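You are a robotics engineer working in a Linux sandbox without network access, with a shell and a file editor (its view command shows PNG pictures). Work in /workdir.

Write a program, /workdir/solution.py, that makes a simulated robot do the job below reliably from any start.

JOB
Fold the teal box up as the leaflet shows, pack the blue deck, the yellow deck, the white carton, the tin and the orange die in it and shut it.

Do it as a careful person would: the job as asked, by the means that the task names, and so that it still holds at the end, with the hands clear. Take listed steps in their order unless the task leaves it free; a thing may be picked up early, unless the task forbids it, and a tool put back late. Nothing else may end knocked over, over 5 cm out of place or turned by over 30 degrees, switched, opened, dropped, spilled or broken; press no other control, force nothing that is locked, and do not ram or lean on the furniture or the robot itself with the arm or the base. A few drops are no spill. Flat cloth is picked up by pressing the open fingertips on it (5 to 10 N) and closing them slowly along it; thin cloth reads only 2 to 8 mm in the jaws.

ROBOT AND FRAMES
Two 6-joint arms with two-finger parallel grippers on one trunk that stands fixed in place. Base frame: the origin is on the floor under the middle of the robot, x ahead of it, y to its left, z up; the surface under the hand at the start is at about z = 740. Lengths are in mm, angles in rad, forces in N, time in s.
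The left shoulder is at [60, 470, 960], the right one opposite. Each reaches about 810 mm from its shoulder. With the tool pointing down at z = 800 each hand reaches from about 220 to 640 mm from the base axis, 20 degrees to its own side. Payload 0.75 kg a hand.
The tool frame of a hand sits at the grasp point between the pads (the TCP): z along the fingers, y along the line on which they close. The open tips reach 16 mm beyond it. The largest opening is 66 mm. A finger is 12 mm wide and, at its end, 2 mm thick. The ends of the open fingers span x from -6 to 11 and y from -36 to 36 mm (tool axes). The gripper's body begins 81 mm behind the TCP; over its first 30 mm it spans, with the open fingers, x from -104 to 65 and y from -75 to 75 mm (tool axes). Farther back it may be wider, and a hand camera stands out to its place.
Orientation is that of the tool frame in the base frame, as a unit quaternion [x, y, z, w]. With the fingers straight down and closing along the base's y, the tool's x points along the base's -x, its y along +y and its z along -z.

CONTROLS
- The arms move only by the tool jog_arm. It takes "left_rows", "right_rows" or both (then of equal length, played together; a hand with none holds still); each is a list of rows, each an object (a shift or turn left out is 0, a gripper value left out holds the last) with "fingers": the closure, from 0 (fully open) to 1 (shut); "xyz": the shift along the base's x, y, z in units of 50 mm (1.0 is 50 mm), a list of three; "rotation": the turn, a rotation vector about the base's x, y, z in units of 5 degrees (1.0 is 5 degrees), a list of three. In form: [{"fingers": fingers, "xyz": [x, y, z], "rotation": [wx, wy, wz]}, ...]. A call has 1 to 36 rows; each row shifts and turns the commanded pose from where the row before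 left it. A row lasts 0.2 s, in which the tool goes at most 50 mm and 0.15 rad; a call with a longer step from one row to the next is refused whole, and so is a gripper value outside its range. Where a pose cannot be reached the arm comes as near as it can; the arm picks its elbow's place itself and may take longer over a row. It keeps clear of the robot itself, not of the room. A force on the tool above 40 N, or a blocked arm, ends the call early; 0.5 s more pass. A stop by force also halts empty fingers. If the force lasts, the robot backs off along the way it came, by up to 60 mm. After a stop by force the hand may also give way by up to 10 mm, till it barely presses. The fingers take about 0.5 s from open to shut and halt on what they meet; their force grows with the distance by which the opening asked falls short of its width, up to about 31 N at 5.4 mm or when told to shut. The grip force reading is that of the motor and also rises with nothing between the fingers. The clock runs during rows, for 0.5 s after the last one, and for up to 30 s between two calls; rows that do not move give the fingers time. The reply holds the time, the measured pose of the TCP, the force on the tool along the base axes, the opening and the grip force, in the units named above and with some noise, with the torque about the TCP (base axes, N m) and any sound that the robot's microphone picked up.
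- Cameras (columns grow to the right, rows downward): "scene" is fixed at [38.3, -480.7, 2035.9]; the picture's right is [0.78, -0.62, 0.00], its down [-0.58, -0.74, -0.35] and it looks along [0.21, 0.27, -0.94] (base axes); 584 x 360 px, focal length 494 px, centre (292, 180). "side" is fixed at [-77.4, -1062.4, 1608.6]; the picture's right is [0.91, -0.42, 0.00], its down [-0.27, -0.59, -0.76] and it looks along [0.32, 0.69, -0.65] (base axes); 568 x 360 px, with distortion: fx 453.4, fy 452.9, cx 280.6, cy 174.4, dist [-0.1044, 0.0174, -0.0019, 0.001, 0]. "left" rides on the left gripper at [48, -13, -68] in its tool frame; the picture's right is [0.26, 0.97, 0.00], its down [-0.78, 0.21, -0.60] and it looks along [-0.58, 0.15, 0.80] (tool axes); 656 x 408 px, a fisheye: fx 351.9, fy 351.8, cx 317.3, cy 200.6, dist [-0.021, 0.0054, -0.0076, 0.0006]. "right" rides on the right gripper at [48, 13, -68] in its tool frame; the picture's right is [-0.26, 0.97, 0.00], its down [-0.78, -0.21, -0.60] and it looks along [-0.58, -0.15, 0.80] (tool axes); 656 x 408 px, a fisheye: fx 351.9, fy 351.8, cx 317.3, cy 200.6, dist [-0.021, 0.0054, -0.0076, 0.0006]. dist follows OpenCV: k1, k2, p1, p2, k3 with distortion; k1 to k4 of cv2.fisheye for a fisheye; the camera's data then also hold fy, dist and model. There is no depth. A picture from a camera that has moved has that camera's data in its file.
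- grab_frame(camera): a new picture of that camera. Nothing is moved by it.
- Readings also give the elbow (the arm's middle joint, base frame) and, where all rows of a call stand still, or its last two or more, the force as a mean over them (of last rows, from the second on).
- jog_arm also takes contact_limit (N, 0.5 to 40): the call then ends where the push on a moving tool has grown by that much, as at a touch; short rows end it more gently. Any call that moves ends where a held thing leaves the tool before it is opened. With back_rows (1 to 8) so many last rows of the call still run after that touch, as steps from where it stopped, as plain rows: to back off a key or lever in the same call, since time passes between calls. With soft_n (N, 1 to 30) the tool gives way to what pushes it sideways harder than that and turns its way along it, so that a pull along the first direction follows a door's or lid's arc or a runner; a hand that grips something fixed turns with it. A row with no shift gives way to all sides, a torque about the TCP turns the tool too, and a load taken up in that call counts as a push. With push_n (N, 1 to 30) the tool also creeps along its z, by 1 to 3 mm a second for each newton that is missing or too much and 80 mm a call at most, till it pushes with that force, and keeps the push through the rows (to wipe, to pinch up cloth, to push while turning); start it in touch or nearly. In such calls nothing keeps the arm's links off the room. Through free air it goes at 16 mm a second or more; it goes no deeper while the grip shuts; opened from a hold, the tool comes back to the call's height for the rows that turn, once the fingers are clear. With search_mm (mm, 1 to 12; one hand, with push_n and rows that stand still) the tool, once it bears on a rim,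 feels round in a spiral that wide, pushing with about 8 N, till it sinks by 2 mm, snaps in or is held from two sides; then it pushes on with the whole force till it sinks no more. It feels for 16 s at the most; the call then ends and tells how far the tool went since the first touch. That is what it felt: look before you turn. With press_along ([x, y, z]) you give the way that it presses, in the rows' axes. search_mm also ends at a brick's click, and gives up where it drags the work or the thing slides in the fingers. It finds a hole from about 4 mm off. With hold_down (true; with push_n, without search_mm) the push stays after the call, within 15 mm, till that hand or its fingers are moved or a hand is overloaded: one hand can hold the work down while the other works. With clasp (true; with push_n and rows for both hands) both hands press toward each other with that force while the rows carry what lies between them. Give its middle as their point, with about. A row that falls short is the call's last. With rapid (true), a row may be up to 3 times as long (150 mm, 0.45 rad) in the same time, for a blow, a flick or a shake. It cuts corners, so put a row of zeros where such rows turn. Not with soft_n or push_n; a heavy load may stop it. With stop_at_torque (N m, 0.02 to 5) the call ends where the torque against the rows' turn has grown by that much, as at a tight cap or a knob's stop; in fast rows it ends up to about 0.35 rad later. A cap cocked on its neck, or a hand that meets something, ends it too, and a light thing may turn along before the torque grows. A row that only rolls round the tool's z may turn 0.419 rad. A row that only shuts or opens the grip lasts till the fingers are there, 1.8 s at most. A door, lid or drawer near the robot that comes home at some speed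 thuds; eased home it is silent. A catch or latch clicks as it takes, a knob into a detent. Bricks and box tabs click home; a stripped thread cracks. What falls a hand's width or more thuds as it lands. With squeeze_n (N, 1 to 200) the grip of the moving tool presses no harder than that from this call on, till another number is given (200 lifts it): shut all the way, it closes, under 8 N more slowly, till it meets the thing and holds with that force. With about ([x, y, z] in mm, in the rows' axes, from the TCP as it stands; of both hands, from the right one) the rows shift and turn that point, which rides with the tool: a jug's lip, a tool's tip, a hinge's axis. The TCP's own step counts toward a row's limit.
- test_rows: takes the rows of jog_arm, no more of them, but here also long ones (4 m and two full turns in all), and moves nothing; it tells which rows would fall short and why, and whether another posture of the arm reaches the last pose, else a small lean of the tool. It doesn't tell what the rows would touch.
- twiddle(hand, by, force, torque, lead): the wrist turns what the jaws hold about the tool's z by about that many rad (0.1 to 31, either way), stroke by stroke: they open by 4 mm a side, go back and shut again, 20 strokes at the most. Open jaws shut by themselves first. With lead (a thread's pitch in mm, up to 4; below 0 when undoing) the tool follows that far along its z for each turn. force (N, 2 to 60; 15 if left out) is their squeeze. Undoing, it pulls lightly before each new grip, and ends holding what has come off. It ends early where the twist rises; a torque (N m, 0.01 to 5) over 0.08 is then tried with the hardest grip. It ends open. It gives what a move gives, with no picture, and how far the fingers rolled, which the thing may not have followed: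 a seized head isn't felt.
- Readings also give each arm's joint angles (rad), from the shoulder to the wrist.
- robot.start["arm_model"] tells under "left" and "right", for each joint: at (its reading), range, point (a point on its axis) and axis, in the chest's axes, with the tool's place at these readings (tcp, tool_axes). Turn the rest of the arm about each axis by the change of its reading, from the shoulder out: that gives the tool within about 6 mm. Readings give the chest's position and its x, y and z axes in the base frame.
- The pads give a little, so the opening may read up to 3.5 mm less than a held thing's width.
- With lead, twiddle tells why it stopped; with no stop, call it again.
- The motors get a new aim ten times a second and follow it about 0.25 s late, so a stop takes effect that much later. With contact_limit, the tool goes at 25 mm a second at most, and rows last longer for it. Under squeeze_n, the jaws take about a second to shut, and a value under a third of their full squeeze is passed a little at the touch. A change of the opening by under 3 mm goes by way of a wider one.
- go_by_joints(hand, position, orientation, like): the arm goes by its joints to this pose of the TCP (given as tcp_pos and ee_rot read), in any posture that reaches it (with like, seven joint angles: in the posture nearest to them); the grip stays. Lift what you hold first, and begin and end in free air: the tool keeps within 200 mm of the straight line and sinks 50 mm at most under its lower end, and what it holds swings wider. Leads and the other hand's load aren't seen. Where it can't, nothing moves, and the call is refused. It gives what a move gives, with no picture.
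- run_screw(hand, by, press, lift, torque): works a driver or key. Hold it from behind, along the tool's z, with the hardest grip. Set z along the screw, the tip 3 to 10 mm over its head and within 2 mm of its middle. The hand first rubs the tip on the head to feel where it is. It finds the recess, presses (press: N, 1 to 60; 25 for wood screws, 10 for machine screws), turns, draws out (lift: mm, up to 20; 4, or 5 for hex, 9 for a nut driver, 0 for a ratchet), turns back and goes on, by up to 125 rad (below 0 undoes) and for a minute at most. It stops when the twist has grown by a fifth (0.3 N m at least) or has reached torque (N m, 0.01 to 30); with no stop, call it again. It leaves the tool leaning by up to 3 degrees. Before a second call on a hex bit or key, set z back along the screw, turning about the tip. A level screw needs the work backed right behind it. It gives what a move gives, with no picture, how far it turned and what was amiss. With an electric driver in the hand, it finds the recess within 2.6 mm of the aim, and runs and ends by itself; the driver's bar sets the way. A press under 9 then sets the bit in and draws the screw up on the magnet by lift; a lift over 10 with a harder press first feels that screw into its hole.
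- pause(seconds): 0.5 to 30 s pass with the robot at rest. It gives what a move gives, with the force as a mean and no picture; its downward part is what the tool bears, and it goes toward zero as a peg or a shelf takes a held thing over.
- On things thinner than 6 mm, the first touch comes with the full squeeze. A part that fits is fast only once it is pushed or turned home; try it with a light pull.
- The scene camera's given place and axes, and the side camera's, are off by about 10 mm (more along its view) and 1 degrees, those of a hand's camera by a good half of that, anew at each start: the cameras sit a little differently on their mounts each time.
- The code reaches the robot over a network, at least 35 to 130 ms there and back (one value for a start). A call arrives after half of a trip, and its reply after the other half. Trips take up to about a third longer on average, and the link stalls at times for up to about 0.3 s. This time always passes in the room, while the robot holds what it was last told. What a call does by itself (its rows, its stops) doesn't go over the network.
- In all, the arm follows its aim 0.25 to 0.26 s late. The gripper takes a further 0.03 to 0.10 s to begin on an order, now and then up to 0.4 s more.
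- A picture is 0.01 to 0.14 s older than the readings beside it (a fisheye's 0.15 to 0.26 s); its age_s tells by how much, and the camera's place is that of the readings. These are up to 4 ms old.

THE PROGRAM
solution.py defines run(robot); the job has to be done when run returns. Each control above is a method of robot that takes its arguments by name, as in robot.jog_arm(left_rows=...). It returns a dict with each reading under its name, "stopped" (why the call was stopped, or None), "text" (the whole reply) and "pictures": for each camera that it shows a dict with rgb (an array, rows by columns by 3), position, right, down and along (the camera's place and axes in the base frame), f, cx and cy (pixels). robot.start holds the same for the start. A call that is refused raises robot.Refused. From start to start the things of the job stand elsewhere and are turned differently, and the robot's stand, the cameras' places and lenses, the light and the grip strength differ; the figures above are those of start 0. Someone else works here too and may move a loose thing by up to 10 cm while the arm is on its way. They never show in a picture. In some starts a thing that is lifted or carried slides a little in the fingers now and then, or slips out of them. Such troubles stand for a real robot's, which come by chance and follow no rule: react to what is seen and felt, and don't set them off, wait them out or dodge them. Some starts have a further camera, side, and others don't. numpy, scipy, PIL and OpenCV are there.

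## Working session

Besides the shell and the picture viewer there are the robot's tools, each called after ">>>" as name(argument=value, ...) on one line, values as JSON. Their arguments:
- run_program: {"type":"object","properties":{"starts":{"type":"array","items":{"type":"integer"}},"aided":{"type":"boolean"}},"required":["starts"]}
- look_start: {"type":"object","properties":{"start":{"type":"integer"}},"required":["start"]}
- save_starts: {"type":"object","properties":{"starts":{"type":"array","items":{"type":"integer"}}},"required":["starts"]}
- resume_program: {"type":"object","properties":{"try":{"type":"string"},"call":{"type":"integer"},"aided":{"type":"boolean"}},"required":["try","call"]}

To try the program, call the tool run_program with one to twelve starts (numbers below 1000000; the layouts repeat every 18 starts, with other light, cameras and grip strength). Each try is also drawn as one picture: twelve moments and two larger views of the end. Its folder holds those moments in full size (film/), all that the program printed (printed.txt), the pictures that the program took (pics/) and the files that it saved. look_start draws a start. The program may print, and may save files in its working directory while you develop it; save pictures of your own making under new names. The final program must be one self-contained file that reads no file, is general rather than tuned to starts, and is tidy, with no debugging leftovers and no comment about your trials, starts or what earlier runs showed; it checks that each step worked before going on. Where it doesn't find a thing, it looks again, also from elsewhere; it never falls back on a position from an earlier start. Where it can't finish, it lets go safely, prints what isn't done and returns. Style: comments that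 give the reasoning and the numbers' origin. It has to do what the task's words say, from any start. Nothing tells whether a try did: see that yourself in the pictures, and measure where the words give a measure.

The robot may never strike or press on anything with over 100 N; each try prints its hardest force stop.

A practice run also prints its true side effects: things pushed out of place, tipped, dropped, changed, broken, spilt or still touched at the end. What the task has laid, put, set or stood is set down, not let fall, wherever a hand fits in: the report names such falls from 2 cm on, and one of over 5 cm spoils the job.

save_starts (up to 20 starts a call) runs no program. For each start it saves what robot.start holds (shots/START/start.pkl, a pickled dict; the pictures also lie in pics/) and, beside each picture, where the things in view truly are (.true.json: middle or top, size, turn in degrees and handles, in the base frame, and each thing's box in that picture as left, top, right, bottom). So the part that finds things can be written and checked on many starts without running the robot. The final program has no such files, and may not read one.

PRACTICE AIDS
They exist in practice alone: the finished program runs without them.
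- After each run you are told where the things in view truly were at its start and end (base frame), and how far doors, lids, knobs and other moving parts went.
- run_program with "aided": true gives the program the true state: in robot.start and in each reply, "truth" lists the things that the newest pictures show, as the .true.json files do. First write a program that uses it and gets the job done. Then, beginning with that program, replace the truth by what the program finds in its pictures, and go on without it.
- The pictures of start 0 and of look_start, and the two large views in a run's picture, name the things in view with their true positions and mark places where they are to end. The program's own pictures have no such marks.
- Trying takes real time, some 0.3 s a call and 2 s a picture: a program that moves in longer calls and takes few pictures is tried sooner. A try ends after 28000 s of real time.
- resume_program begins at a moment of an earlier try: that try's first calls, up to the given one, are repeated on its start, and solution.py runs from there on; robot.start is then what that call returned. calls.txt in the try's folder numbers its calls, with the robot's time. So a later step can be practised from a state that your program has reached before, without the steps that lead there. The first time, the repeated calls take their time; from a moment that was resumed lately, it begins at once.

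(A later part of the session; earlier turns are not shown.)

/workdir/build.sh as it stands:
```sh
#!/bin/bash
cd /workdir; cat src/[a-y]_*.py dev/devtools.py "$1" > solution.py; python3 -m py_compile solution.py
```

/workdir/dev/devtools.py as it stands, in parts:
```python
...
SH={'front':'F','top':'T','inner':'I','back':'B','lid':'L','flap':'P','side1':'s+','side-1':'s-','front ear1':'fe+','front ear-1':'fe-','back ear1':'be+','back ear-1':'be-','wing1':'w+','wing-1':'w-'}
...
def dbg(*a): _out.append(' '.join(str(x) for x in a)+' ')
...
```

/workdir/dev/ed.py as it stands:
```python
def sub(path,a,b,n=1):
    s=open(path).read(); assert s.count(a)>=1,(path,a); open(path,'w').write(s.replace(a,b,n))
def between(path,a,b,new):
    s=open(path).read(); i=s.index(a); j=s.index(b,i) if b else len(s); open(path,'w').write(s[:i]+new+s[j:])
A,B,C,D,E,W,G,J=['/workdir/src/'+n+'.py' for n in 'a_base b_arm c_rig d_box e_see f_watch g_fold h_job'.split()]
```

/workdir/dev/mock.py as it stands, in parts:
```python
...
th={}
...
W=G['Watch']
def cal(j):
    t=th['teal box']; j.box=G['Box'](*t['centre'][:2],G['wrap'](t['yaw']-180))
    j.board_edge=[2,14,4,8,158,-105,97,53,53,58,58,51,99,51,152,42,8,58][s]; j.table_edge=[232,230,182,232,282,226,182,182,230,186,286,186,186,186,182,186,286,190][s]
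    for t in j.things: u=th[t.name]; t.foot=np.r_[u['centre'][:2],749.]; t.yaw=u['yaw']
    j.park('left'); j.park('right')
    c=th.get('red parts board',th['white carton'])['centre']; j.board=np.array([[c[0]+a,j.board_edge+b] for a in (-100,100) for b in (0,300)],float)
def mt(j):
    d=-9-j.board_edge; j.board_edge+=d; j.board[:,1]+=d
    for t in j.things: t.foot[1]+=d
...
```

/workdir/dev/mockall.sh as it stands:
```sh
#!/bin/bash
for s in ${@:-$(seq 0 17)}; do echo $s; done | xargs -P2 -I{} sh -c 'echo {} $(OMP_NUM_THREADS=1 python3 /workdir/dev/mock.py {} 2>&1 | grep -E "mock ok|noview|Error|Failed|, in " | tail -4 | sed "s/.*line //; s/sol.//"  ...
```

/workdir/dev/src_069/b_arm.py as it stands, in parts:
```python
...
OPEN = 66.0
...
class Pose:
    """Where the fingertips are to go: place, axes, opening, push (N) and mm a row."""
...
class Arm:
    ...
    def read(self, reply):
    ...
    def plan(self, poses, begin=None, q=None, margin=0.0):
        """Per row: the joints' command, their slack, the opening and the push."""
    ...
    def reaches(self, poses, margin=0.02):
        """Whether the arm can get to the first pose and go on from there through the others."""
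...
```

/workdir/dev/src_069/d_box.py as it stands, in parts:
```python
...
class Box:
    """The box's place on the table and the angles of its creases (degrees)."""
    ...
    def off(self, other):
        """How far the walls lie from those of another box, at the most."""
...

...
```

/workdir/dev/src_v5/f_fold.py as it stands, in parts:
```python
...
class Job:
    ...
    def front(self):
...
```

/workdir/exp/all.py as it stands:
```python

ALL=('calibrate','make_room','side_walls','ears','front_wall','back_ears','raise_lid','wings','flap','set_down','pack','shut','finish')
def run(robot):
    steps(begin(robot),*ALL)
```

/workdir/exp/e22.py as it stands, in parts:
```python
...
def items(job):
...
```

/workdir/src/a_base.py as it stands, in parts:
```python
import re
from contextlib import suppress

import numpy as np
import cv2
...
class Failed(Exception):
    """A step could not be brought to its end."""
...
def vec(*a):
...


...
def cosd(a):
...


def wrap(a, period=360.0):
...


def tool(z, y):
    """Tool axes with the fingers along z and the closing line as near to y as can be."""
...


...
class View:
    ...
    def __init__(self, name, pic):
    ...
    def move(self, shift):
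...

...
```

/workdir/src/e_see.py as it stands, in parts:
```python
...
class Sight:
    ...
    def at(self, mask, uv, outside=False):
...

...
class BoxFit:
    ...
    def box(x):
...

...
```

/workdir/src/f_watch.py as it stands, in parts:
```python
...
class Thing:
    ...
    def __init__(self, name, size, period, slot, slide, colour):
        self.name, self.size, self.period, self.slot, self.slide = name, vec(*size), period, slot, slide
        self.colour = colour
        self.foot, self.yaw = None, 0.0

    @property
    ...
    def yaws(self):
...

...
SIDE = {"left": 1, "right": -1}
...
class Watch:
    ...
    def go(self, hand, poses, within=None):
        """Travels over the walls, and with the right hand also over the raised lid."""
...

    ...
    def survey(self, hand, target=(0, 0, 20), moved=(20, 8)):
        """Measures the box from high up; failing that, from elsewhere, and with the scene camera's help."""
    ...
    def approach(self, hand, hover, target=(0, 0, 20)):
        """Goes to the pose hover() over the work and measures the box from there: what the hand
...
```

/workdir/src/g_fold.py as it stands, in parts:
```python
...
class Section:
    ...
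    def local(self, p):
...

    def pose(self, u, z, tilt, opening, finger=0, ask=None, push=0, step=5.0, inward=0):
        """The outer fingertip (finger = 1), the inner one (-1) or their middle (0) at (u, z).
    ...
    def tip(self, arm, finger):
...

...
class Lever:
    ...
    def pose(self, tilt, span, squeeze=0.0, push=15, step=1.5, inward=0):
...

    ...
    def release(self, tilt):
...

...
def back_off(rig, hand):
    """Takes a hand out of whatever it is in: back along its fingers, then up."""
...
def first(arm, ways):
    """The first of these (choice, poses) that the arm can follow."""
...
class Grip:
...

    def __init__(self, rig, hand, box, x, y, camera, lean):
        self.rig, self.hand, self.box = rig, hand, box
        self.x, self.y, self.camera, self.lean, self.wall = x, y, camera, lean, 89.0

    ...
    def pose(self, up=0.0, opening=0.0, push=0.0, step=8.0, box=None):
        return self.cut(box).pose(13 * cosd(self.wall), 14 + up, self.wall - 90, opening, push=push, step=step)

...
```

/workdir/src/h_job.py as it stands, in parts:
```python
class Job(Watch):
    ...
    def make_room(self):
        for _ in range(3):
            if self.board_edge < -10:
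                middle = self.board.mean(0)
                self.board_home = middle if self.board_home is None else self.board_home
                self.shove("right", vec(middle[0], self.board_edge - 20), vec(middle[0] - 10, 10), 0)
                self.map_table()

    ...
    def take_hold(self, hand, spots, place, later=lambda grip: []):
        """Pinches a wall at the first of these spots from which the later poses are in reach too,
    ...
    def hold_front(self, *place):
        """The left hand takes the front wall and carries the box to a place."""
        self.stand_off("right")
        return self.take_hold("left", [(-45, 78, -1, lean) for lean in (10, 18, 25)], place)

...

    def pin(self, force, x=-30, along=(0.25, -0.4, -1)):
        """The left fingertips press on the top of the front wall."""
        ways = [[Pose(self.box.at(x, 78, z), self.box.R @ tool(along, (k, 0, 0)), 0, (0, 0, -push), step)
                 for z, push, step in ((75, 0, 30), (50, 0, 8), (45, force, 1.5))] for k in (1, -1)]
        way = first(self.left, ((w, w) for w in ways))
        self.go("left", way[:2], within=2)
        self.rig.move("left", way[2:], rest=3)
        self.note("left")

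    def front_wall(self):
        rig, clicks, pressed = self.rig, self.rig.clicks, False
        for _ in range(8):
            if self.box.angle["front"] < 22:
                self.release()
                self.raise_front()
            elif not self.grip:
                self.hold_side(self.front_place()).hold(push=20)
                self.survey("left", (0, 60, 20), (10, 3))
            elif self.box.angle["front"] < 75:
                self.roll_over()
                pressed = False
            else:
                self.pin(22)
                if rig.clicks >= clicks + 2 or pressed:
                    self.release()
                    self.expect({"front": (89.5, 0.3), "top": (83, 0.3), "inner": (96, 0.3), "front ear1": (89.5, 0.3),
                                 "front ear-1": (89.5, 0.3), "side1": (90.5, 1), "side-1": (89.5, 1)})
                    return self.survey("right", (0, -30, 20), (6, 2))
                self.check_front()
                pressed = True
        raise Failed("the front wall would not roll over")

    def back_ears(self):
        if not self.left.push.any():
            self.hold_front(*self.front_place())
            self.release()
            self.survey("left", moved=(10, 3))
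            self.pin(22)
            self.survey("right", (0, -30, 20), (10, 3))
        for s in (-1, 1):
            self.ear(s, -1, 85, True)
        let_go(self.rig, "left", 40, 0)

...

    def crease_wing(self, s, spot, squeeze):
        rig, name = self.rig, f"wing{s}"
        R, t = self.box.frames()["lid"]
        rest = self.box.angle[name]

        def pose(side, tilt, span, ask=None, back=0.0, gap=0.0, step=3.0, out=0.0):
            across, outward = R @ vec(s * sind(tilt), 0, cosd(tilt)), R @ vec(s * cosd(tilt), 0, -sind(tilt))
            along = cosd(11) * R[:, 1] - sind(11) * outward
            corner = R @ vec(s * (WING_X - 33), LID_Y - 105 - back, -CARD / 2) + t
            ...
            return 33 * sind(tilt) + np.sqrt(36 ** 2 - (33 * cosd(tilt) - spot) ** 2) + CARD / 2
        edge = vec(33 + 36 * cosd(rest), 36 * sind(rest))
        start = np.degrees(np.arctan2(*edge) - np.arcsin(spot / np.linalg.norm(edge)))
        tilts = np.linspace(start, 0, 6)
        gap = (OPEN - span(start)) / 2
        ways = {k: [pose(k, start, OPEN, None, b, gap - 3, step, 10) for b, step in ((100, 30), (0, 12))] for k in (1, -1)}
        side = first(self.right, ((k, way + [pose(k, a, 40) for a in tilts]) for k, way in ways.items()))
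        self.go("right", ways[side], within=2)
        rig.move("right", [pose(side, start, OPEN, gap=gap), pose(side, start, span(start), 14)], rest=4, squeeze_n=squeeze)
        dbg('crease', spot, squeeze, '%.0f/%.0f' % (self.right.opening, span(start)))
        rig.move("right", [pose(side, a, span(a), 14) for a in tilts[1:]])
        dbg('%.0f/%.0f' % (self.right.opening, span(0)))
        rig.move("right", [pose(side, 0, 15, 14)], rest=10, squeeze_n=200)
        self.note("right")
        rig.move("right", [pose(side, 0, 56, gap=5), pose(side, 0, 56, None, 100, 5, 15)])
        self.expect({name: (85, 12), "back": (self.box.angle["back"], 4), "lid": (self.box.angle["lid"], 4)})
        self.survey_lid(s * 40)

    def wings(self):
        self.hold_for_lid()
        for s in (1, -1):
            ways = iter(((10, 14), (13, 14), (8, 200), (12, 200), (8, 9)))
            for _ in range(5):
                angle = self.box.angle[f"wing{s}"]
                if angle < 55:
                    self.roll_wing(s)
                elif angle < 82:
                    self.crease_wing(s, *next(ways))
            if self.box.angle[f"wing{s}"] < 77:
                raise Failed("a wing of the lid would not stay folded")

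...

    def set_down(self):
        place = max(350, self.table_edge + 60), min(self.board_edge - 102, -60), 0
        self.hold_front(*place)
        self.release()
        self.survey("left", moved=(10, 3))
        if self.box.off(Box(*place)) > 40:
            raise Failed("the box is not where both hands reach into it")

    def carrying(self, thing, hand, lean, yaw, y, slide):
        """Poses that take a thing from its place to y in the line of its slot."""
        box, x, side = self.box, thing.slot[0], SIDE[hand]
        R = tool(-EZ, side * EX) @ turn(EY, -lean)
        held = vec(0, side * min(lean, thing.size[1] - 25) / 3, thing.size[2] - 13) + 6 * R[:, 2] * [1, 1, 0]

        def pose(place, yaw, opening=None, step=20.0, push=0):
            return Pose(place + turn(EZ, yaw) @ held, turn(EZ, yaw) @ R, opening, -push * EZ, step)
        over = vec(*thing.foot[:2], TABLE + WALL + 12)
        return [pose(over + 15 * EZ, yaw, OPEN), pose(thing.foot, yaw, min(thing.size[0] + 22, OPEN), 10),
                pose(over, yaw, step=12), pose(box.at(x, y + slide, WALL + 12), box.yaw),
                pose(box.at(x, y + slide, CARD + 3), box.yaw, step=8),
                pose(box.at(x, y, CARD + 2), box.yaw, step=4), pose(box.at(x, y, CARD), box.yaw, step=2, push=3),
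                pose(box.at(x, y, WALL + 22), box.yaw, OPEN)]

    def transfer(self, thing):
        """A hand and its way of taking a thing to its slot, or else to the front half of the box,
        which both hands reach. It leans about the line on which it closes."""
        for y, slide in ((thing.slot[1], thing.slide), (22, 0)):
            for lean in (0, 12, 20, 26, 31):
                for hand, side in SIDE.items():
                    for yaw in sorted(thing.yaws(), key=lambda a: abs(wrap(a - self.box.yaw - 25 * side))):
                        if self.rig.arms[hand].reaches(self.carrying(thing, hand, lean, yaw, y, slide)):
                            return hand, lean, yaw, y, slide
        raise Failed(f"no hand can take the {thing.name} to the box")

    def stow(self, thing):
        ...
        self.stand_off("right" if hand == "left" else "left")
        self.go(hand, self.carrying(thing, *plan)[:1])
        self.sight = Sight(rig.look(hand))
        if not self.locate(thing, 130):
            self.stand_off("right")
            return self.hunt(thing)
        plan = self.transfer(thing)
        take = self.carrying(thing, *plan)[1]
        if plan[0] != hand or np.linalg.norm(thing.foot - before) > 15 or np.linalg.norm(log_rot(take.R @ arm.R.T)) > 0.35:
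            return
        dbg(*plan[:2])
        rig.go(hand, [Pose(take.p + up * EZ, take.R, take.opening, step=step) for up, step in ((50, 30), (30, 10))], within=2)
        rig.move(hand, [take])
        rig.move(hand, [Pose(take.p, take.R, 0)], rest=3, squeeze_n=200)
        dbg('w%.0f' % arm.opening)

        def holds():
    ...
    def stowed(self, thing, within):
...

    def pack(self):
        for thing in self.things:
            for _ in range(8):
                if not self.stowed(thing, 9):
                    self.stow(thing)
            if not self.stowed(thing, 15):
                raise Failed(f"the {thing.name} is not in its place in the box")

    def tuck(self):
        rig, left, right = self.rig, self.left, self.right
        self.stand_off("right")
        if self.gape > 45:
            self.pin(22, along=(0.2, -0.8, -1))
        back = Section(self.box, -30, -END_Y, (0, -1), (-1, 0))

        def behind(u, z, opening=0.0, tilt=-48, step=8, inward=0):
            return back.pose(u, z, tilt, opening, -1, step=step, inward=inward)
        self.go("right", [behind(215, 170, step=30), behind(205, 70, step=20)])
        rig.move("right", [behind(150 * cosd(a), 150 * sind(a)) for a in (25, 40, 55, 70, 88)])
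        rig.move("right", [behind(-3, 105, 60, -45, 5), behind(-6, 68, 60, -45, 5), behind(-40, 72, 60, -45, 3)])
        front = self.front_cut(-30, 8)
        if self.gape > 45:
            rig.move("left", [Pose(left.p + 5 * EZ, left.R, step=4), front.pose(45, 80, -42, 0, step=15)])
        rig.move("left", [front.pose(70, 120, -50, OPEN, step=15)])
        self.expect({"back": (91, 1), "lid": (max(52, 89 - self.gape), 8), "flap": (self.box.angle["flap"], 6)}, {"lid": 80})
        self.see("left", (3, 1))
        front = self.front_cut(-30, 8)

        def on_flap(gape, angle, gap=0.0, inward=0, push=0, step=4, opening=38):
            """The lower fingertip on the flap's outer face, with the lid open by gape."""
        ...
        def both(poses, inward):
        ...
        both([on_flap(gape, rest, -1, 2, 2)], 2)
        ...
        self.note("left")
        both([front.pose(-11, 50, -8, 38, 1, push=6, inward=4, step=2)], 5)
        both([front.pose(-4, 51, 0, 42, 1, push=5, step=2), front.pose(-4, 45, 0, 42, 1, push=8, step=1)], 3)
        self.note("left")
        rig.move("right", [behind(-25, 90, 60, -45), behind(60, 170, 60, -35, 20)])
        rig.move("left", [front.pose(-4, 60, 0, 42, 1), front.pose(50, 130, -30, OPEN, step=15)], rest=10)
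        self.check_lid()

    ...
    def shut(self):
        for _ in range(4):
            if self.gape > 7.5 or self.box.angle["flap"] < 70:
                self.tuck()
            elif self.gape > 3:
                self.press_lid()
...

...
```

```bash
cd /workdir; cat > /tmp/e2.py <<'EOF'
exec(open('/workdir/dev/ed.py').read())
between(J,'    def pin(self, force','    def front_wall(','''    def pin(self, along=(0.25, -0.4, -1), look=False):
        """The left fingertips press on the top of the front wall, which is 7 mm wide."""
        def way():
            ways = [[Pose(self.box.at(-30, 78, z), self.box.R @ tool(along, (k, 0, 0)), opening, (0, 0, -push), step)
                     for z, opening, push, step in ((80, OPEN * look, 0, 30), (50, 0, 0, 8), (45, 0, 22, 1.5))] for k in (1, -1)]
            return first(self.left, ((w, w) for w in ways))
        for _ in range(3):
            if look:
                self.approach("left", lambda: way()[0])
            self.go("left", way()[:2], within=2)
            self.rig.move("left", way()[2:], rest=3)
            self.note("left")
            if self.box.local(self.left.p)[2] > 33:
                return
            back_off(self.rig, "left")
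            look = True
        raise Failed("the fingertips slide off the front wall")

''')
sub(J,'''                self.pin(22)
                if rig.clicks''','''                self.pin()
                if rig.clicks''')
sub(J,'''            self.survey("left", moved=(10, 3))
            self.pin(22)
''','''            self.pin(look=True)
''')
sub(J,'''            self.pin(22, along=(0.2, -0.8, -1))''','''            self.pin((0.2, -0.8, -1), look=True)''')
sub(J,'''        rig.move("right", [behind(-3, 105, 60, -45, 5), behind(-6, 68, 60, -45, 5), behind(-40, 72, 60, -45, 3)])''',
'''        rig.move("right", [behind(8, 90, 0, -45), behind(0, 44, 0, -45, 5), behind(-2, 40, 0, -45, 2, 3)])
        self.note("right")
        rig.move("right", [behind(-3, 55, 56, -45, 2, 3), behind(-18, 61, 60, -45, 3, 3), behind(-40, 72, 60, -45, 3)])''')
sub(J,'''        both([front.pose(-11, 50, -8, 38, 1, push=6, inward=4, step=2)], 5)
        both([front.pose(-4, 51, 0, 42, 1, push=5, step=2), front.pose(-4, 45, 0, 42, 1, push=8, step=1)], 3)
        self.note("left")
        rig.move("right", [behind(-25, 90, 60, -45), behind(60, 170, 60, -35, 20)])
        rig.move("left", [front.pose(-4, 60, 0, 42, 1), front.pose(50, 130, -30, OPEN, step=15)], rest=10)
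''','''        if front.tip(left, 1)[1] < 68:
            both([front.pose(-11, 50, -8, 38, 1, push=6, inward=4, step=2)], 5)
            both([front.pose(-4, 51, 0, 42, 1, push=5, step=2), front.pose(-4, 45, 0, 42, 1, push=8, step=1)], 3)
            self.note("left")
            rig.move("right", [behind(-25, 90, 60, -45), behind(60, 170, 60, -35, 20)])
            rig.move("left", [front.pose(-4, 60, 0, 42, 1)])
        else:
            rig.move("left", [on_flap(30, 90, 10, opening=OPEN), on_flap(gape, rest, 35, step=10, opening=OPEN)])
            rig.move("right", [behind(-25, 90, 60, -45), behind(60, 170, 60, -35, 20)])
        rig.move("left", [front.pose(50, 130, -30, OPEN, step=15)], rest=10)
''')
sub(J,'''            ways = iter(((10, 14), (13, 14), (8, 200), (12, 200), (8, 9)))
            for _ in range(5):
''','''            for shift in (0, 0, -2, 2, -3.5, 3.5):
''')
sub(J,'self.crease_wing(s, *next(ways))','self.crease_wing(s, 8.5 + 1.7 * s + shift)')
sub(J,'def crease_wing(self, s, spot, squeeze):','def crease_wing(self, s, spot):')
sub(J,'''rest=4, squeeze_n=squeeze)
        dbg('crease', spot, squeeze,''','''rest=4, squeeze_n=14)
        dbg('crease', spot,''')
between(J,'    def set_down(self):','    def carrying(','''    def set_down(self):
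        """Sets the open box beside the board, where both hands reach into it, unless it is there."""
        place = max(350, self.table_edge + 60), min(self.board_edge - 102, -60), 0
        for _ in range(3):
            if not self.grip and (self.box.off(Box(*place)) < 35 or self.gape < 45):
                return
            self.hold_front(*place)
            self.release()
            self.survey("left", moved=(10, 3))
        raise Failed("the box can't be set beside the board")

''')
sub(J,'''        return self.take_hold("left", [(-45, 78, -1, lean) for lean in (10, 18, 25)], place)''',
'''        tips = 33 if any(thing.packed for thing in self.things) else 14
        return self.take_hold("left", [(-45, 78, -1, lean, tips) for lean in (10, 18, 25)], place)''')
sub(G,'''    def __init__(self, rig, hand, box, x, y, camera, lean):
        self.rig, self.hand, self.box = rig, hand, box
        self.x, self.y, self.camera, self.lean, self.wall = x, y, camera, lean, 89.0''','''    def __init__(self, rig, hand, box, x, y, camera, lean, tips=14):
        self.rig, self.hand, self.box = rig, hand, box
        self.x, self.y, self.camera, self.lean, self.tips, self.wall = x, y, camera, lean, tips, 89.0''')
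sub(G,'pose(13 * cosd(self.wall), 14 + up,','pose(13 * cosd(self.wall), self.tips + up,')
sub(W,'''        self.foot, self.yaw = None, 0.0
''','''        self.foot, self.yaw, self.packed = None, 0.0, False
''')
between(J,'    def pack(self):','    def tuck(','''    def pack(self):
        for thing in self.things:
            for _ in range(8):
                if not thing.packed:
                    self.set_down()
                    self.stow(thing)
                    thing.packed = self.stowed(thing, 9)
            thing.packed = thing.packed or self.stowed(thing, 15)
            if not thing.packed:
                raise Failed(f"the {thing.name} is not in its place in the box")

''')
sub(J,'''            if self.gape > 7.5 or self.box.angle["flap"] < 70:
''','''            if self.gape > 7.5 or self.box.angle["flap"] < 70:
                self.set_down()
''')
sub(J,'''            for lean in (0, 12, 20, 26, 31):
                for hand, side in SIDE.items():
                    for yaw in sorted(thing.yaws(), key=lambda a: abs(wrap(a - self.box.yaw - 25 * side))):
                        if self.rig.arms[hand].reaches(self.carrying(thing, hand, lean, yaw, y, slide)):
                            return hand, lean, yaw, y, slide
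''','''            for margin, lean, (hand, side) in product((0.06, 0.02), (0, 12, 20, 26, 31), SIDE.items()):
                for yaw in sorted(thing.yaws(), key=lambda a: abs(wrap(a - self.box.yaw - 25 * side))):
                    if self.rig.arms[hand].reaches(self.carrying(thing, hand, lean, yaw, y, slide), margin):
                        return hand, lean, yaw, y, slide
''')
sub(A,'from contextlib import suppress\n','from contextlib import suppress\nfrom itertools import product\n')
sub(J,'''        if plan[0] != hand or np.linalg.norm''','''        if self.stowed(thing, 9) or plan[0] != hand or np.linalg.norm''')
sub(J,'''vec(middle[0] - 10, 10), 0)''','''vec(middle[0] - 10, 32), 0)''')
sub(J,'''            if self.board_edge < -10:''','''            if self.board_edge < -15:''')
M='/workdir/dev/mock.py'
sub(M,"    d=-9-j.board_edge;","    d=12-j.board_edge;")
sub(M,"    for t in j.things: u=th[t.name]; t.foot=np.r_[u['centre'][:2],749.]; t.yaw=u['yaw']","    for t in j.things: u=th[t.name]; t.foot=np.r_[u['centre'][:2]+SH,749.]; t.yaw=u['yaw']\n    j.board_edge+=SH[1]; j.table_edge+=SH[0]; j.box.x+=SH[0]; j.box.y+=SH[1]")
sub(M,"def cal(j):","SH=np.array(eval(os.environ.get('SH','0,0')),float)\ndef cal(j):")
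sub(M,"[[c[0]+a,","[[c[0]+SH[0]+a,")
EOF
python3 /tmp/e2.py; ./build.sh exp/all.py; for sh in 0,0 15,-16; do echo SH $sh; SH=$sh dev/mockall.sh | grep -v "mock ok$"; done
```

```text
SH 0,0
SH 15,-16
16 1946, in stow 1943, in transfer raise Failed(f"no hand can take the {thing.name} to the box") Failed: no hand can take the yellow deck to the box
```

```bash
cd /workdir; for d in runs/073_* runs/069_*; do sed -n '/== pack/,/== shut/p' $d/trace.txt | grep -v '!!' | sed -n '5p' | cut -d' ' -f2,3 ; done | tr '\n' ';'; sed -i 's/(0, 12, 20, 26, 31), SIDE/(0, 12, 20, 26, 31, 36), SIDE/' src/h_job.py; ./build.sh exp/all.py; SH=15,-16 dev/mockall.sh 16 10 4; SH=-12,12 dev/mockall.sh | grep -v "mock ok$"
```

```text
-31,39,64 o40;-31,43,63 o38;-24,26,98 o45;-30,40,66 o39;-31,41,63 o38;-30,44,64 o39;-32,40,64 o39;-37,38,64 o37;-32,43,62 o39;-28,42,69 o38;-29,41,65 o38;-29,40,64 o39;-30,45,62 o38;-29,46,60 o39;-32,41,63 o38;-31,47,61 o38;-32,43,62 o37;-28,46,58 o38;-29,47,59 o39;-31,46,58 o39;-30,48,58 o39;4 mock ok
10 mock ok
16 1946, in stow 1943, in transfer raise Failed(f"no hand can take the {thing.name} to the box") Failed: no hand can take the yellow deck to the box
```

```bash
cd /workdir; sed -i 's/if front.tip(left, 1)\[1\] < 68/if front.tip(left, 1)[1] < 72/' src/h_job.py; for sh in 6,-6 9,-10 12,-13; do SH=$sh dev/mockall.sh 16; done; sed -n '/== set_down/,/== pack/p' runs/073_start52/trace.txt | grep -o "\(left\|right\) [0-9]* w[0-9]*\|<yell[^>]*>" | tr '\n' ';'; echo;  sed -n '/== set_down/,/== pack/p' runs/073_start47/trace.txt | cut -c1-200 | sed -n '5,9p'
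```

```text
16 mock ok
16 mock ok
16 1946, in stow 1943, in transfer raise Failed(f"no hand can take the {thing.name} to the box") Failed: no hand can take the yellow deck to the box
left 31 w52;<yell 0.68 238,156,90 e-1,4,3 >;left 31 w52;<yell 0.49 -34,-40,0 e5,1,1 >;left 12 w40;right 0 w40;left 0 w45;left 12 w24;
[321l -31,-33,85 o66 SEE 0.93/701 dz-2 e5,0,-1 B-8 | 345,-59,0 ]
<yell 0.82 -32,-39,1 e3,-2,0 > <whit 0.87 38,157,-85 e4,-5,0 > left 12 w0 [328l 36,156,89 o66 BLIND 1.00/294 dz1 e3,-4,-1 | 345,-59,0 ]
<whit 0.94 109,166,-85 e3,-6,-1 > <whit 0.86 111,167,-85 e5,-5,-1 > left 12 w40 [338l 45,40,70 o40 SEE 0.67/539 dz-1 e5,-1,-1 | 345,-59,0 ]
[341l 49,36,87 o66 SEE 0.86/773 dz-1 e5,-1,-1 B-8 | 345,-59,0 ]
<whit 0.80 48,21,-1 e5,-10,-1 > <whit 0.92 48,30,0 e5,-1,0 > right 0 w40 [349r 49,35,69 o40 BLIND 0.54/322 dz1 e5,-2,-2 B-8 | 346,-58,0 ]
```

```bash
cd /workdir; ./build.sh exp/all.py; dev/mockall.sh 5 0
```

```text
0 mock ok
5 mock ok
```

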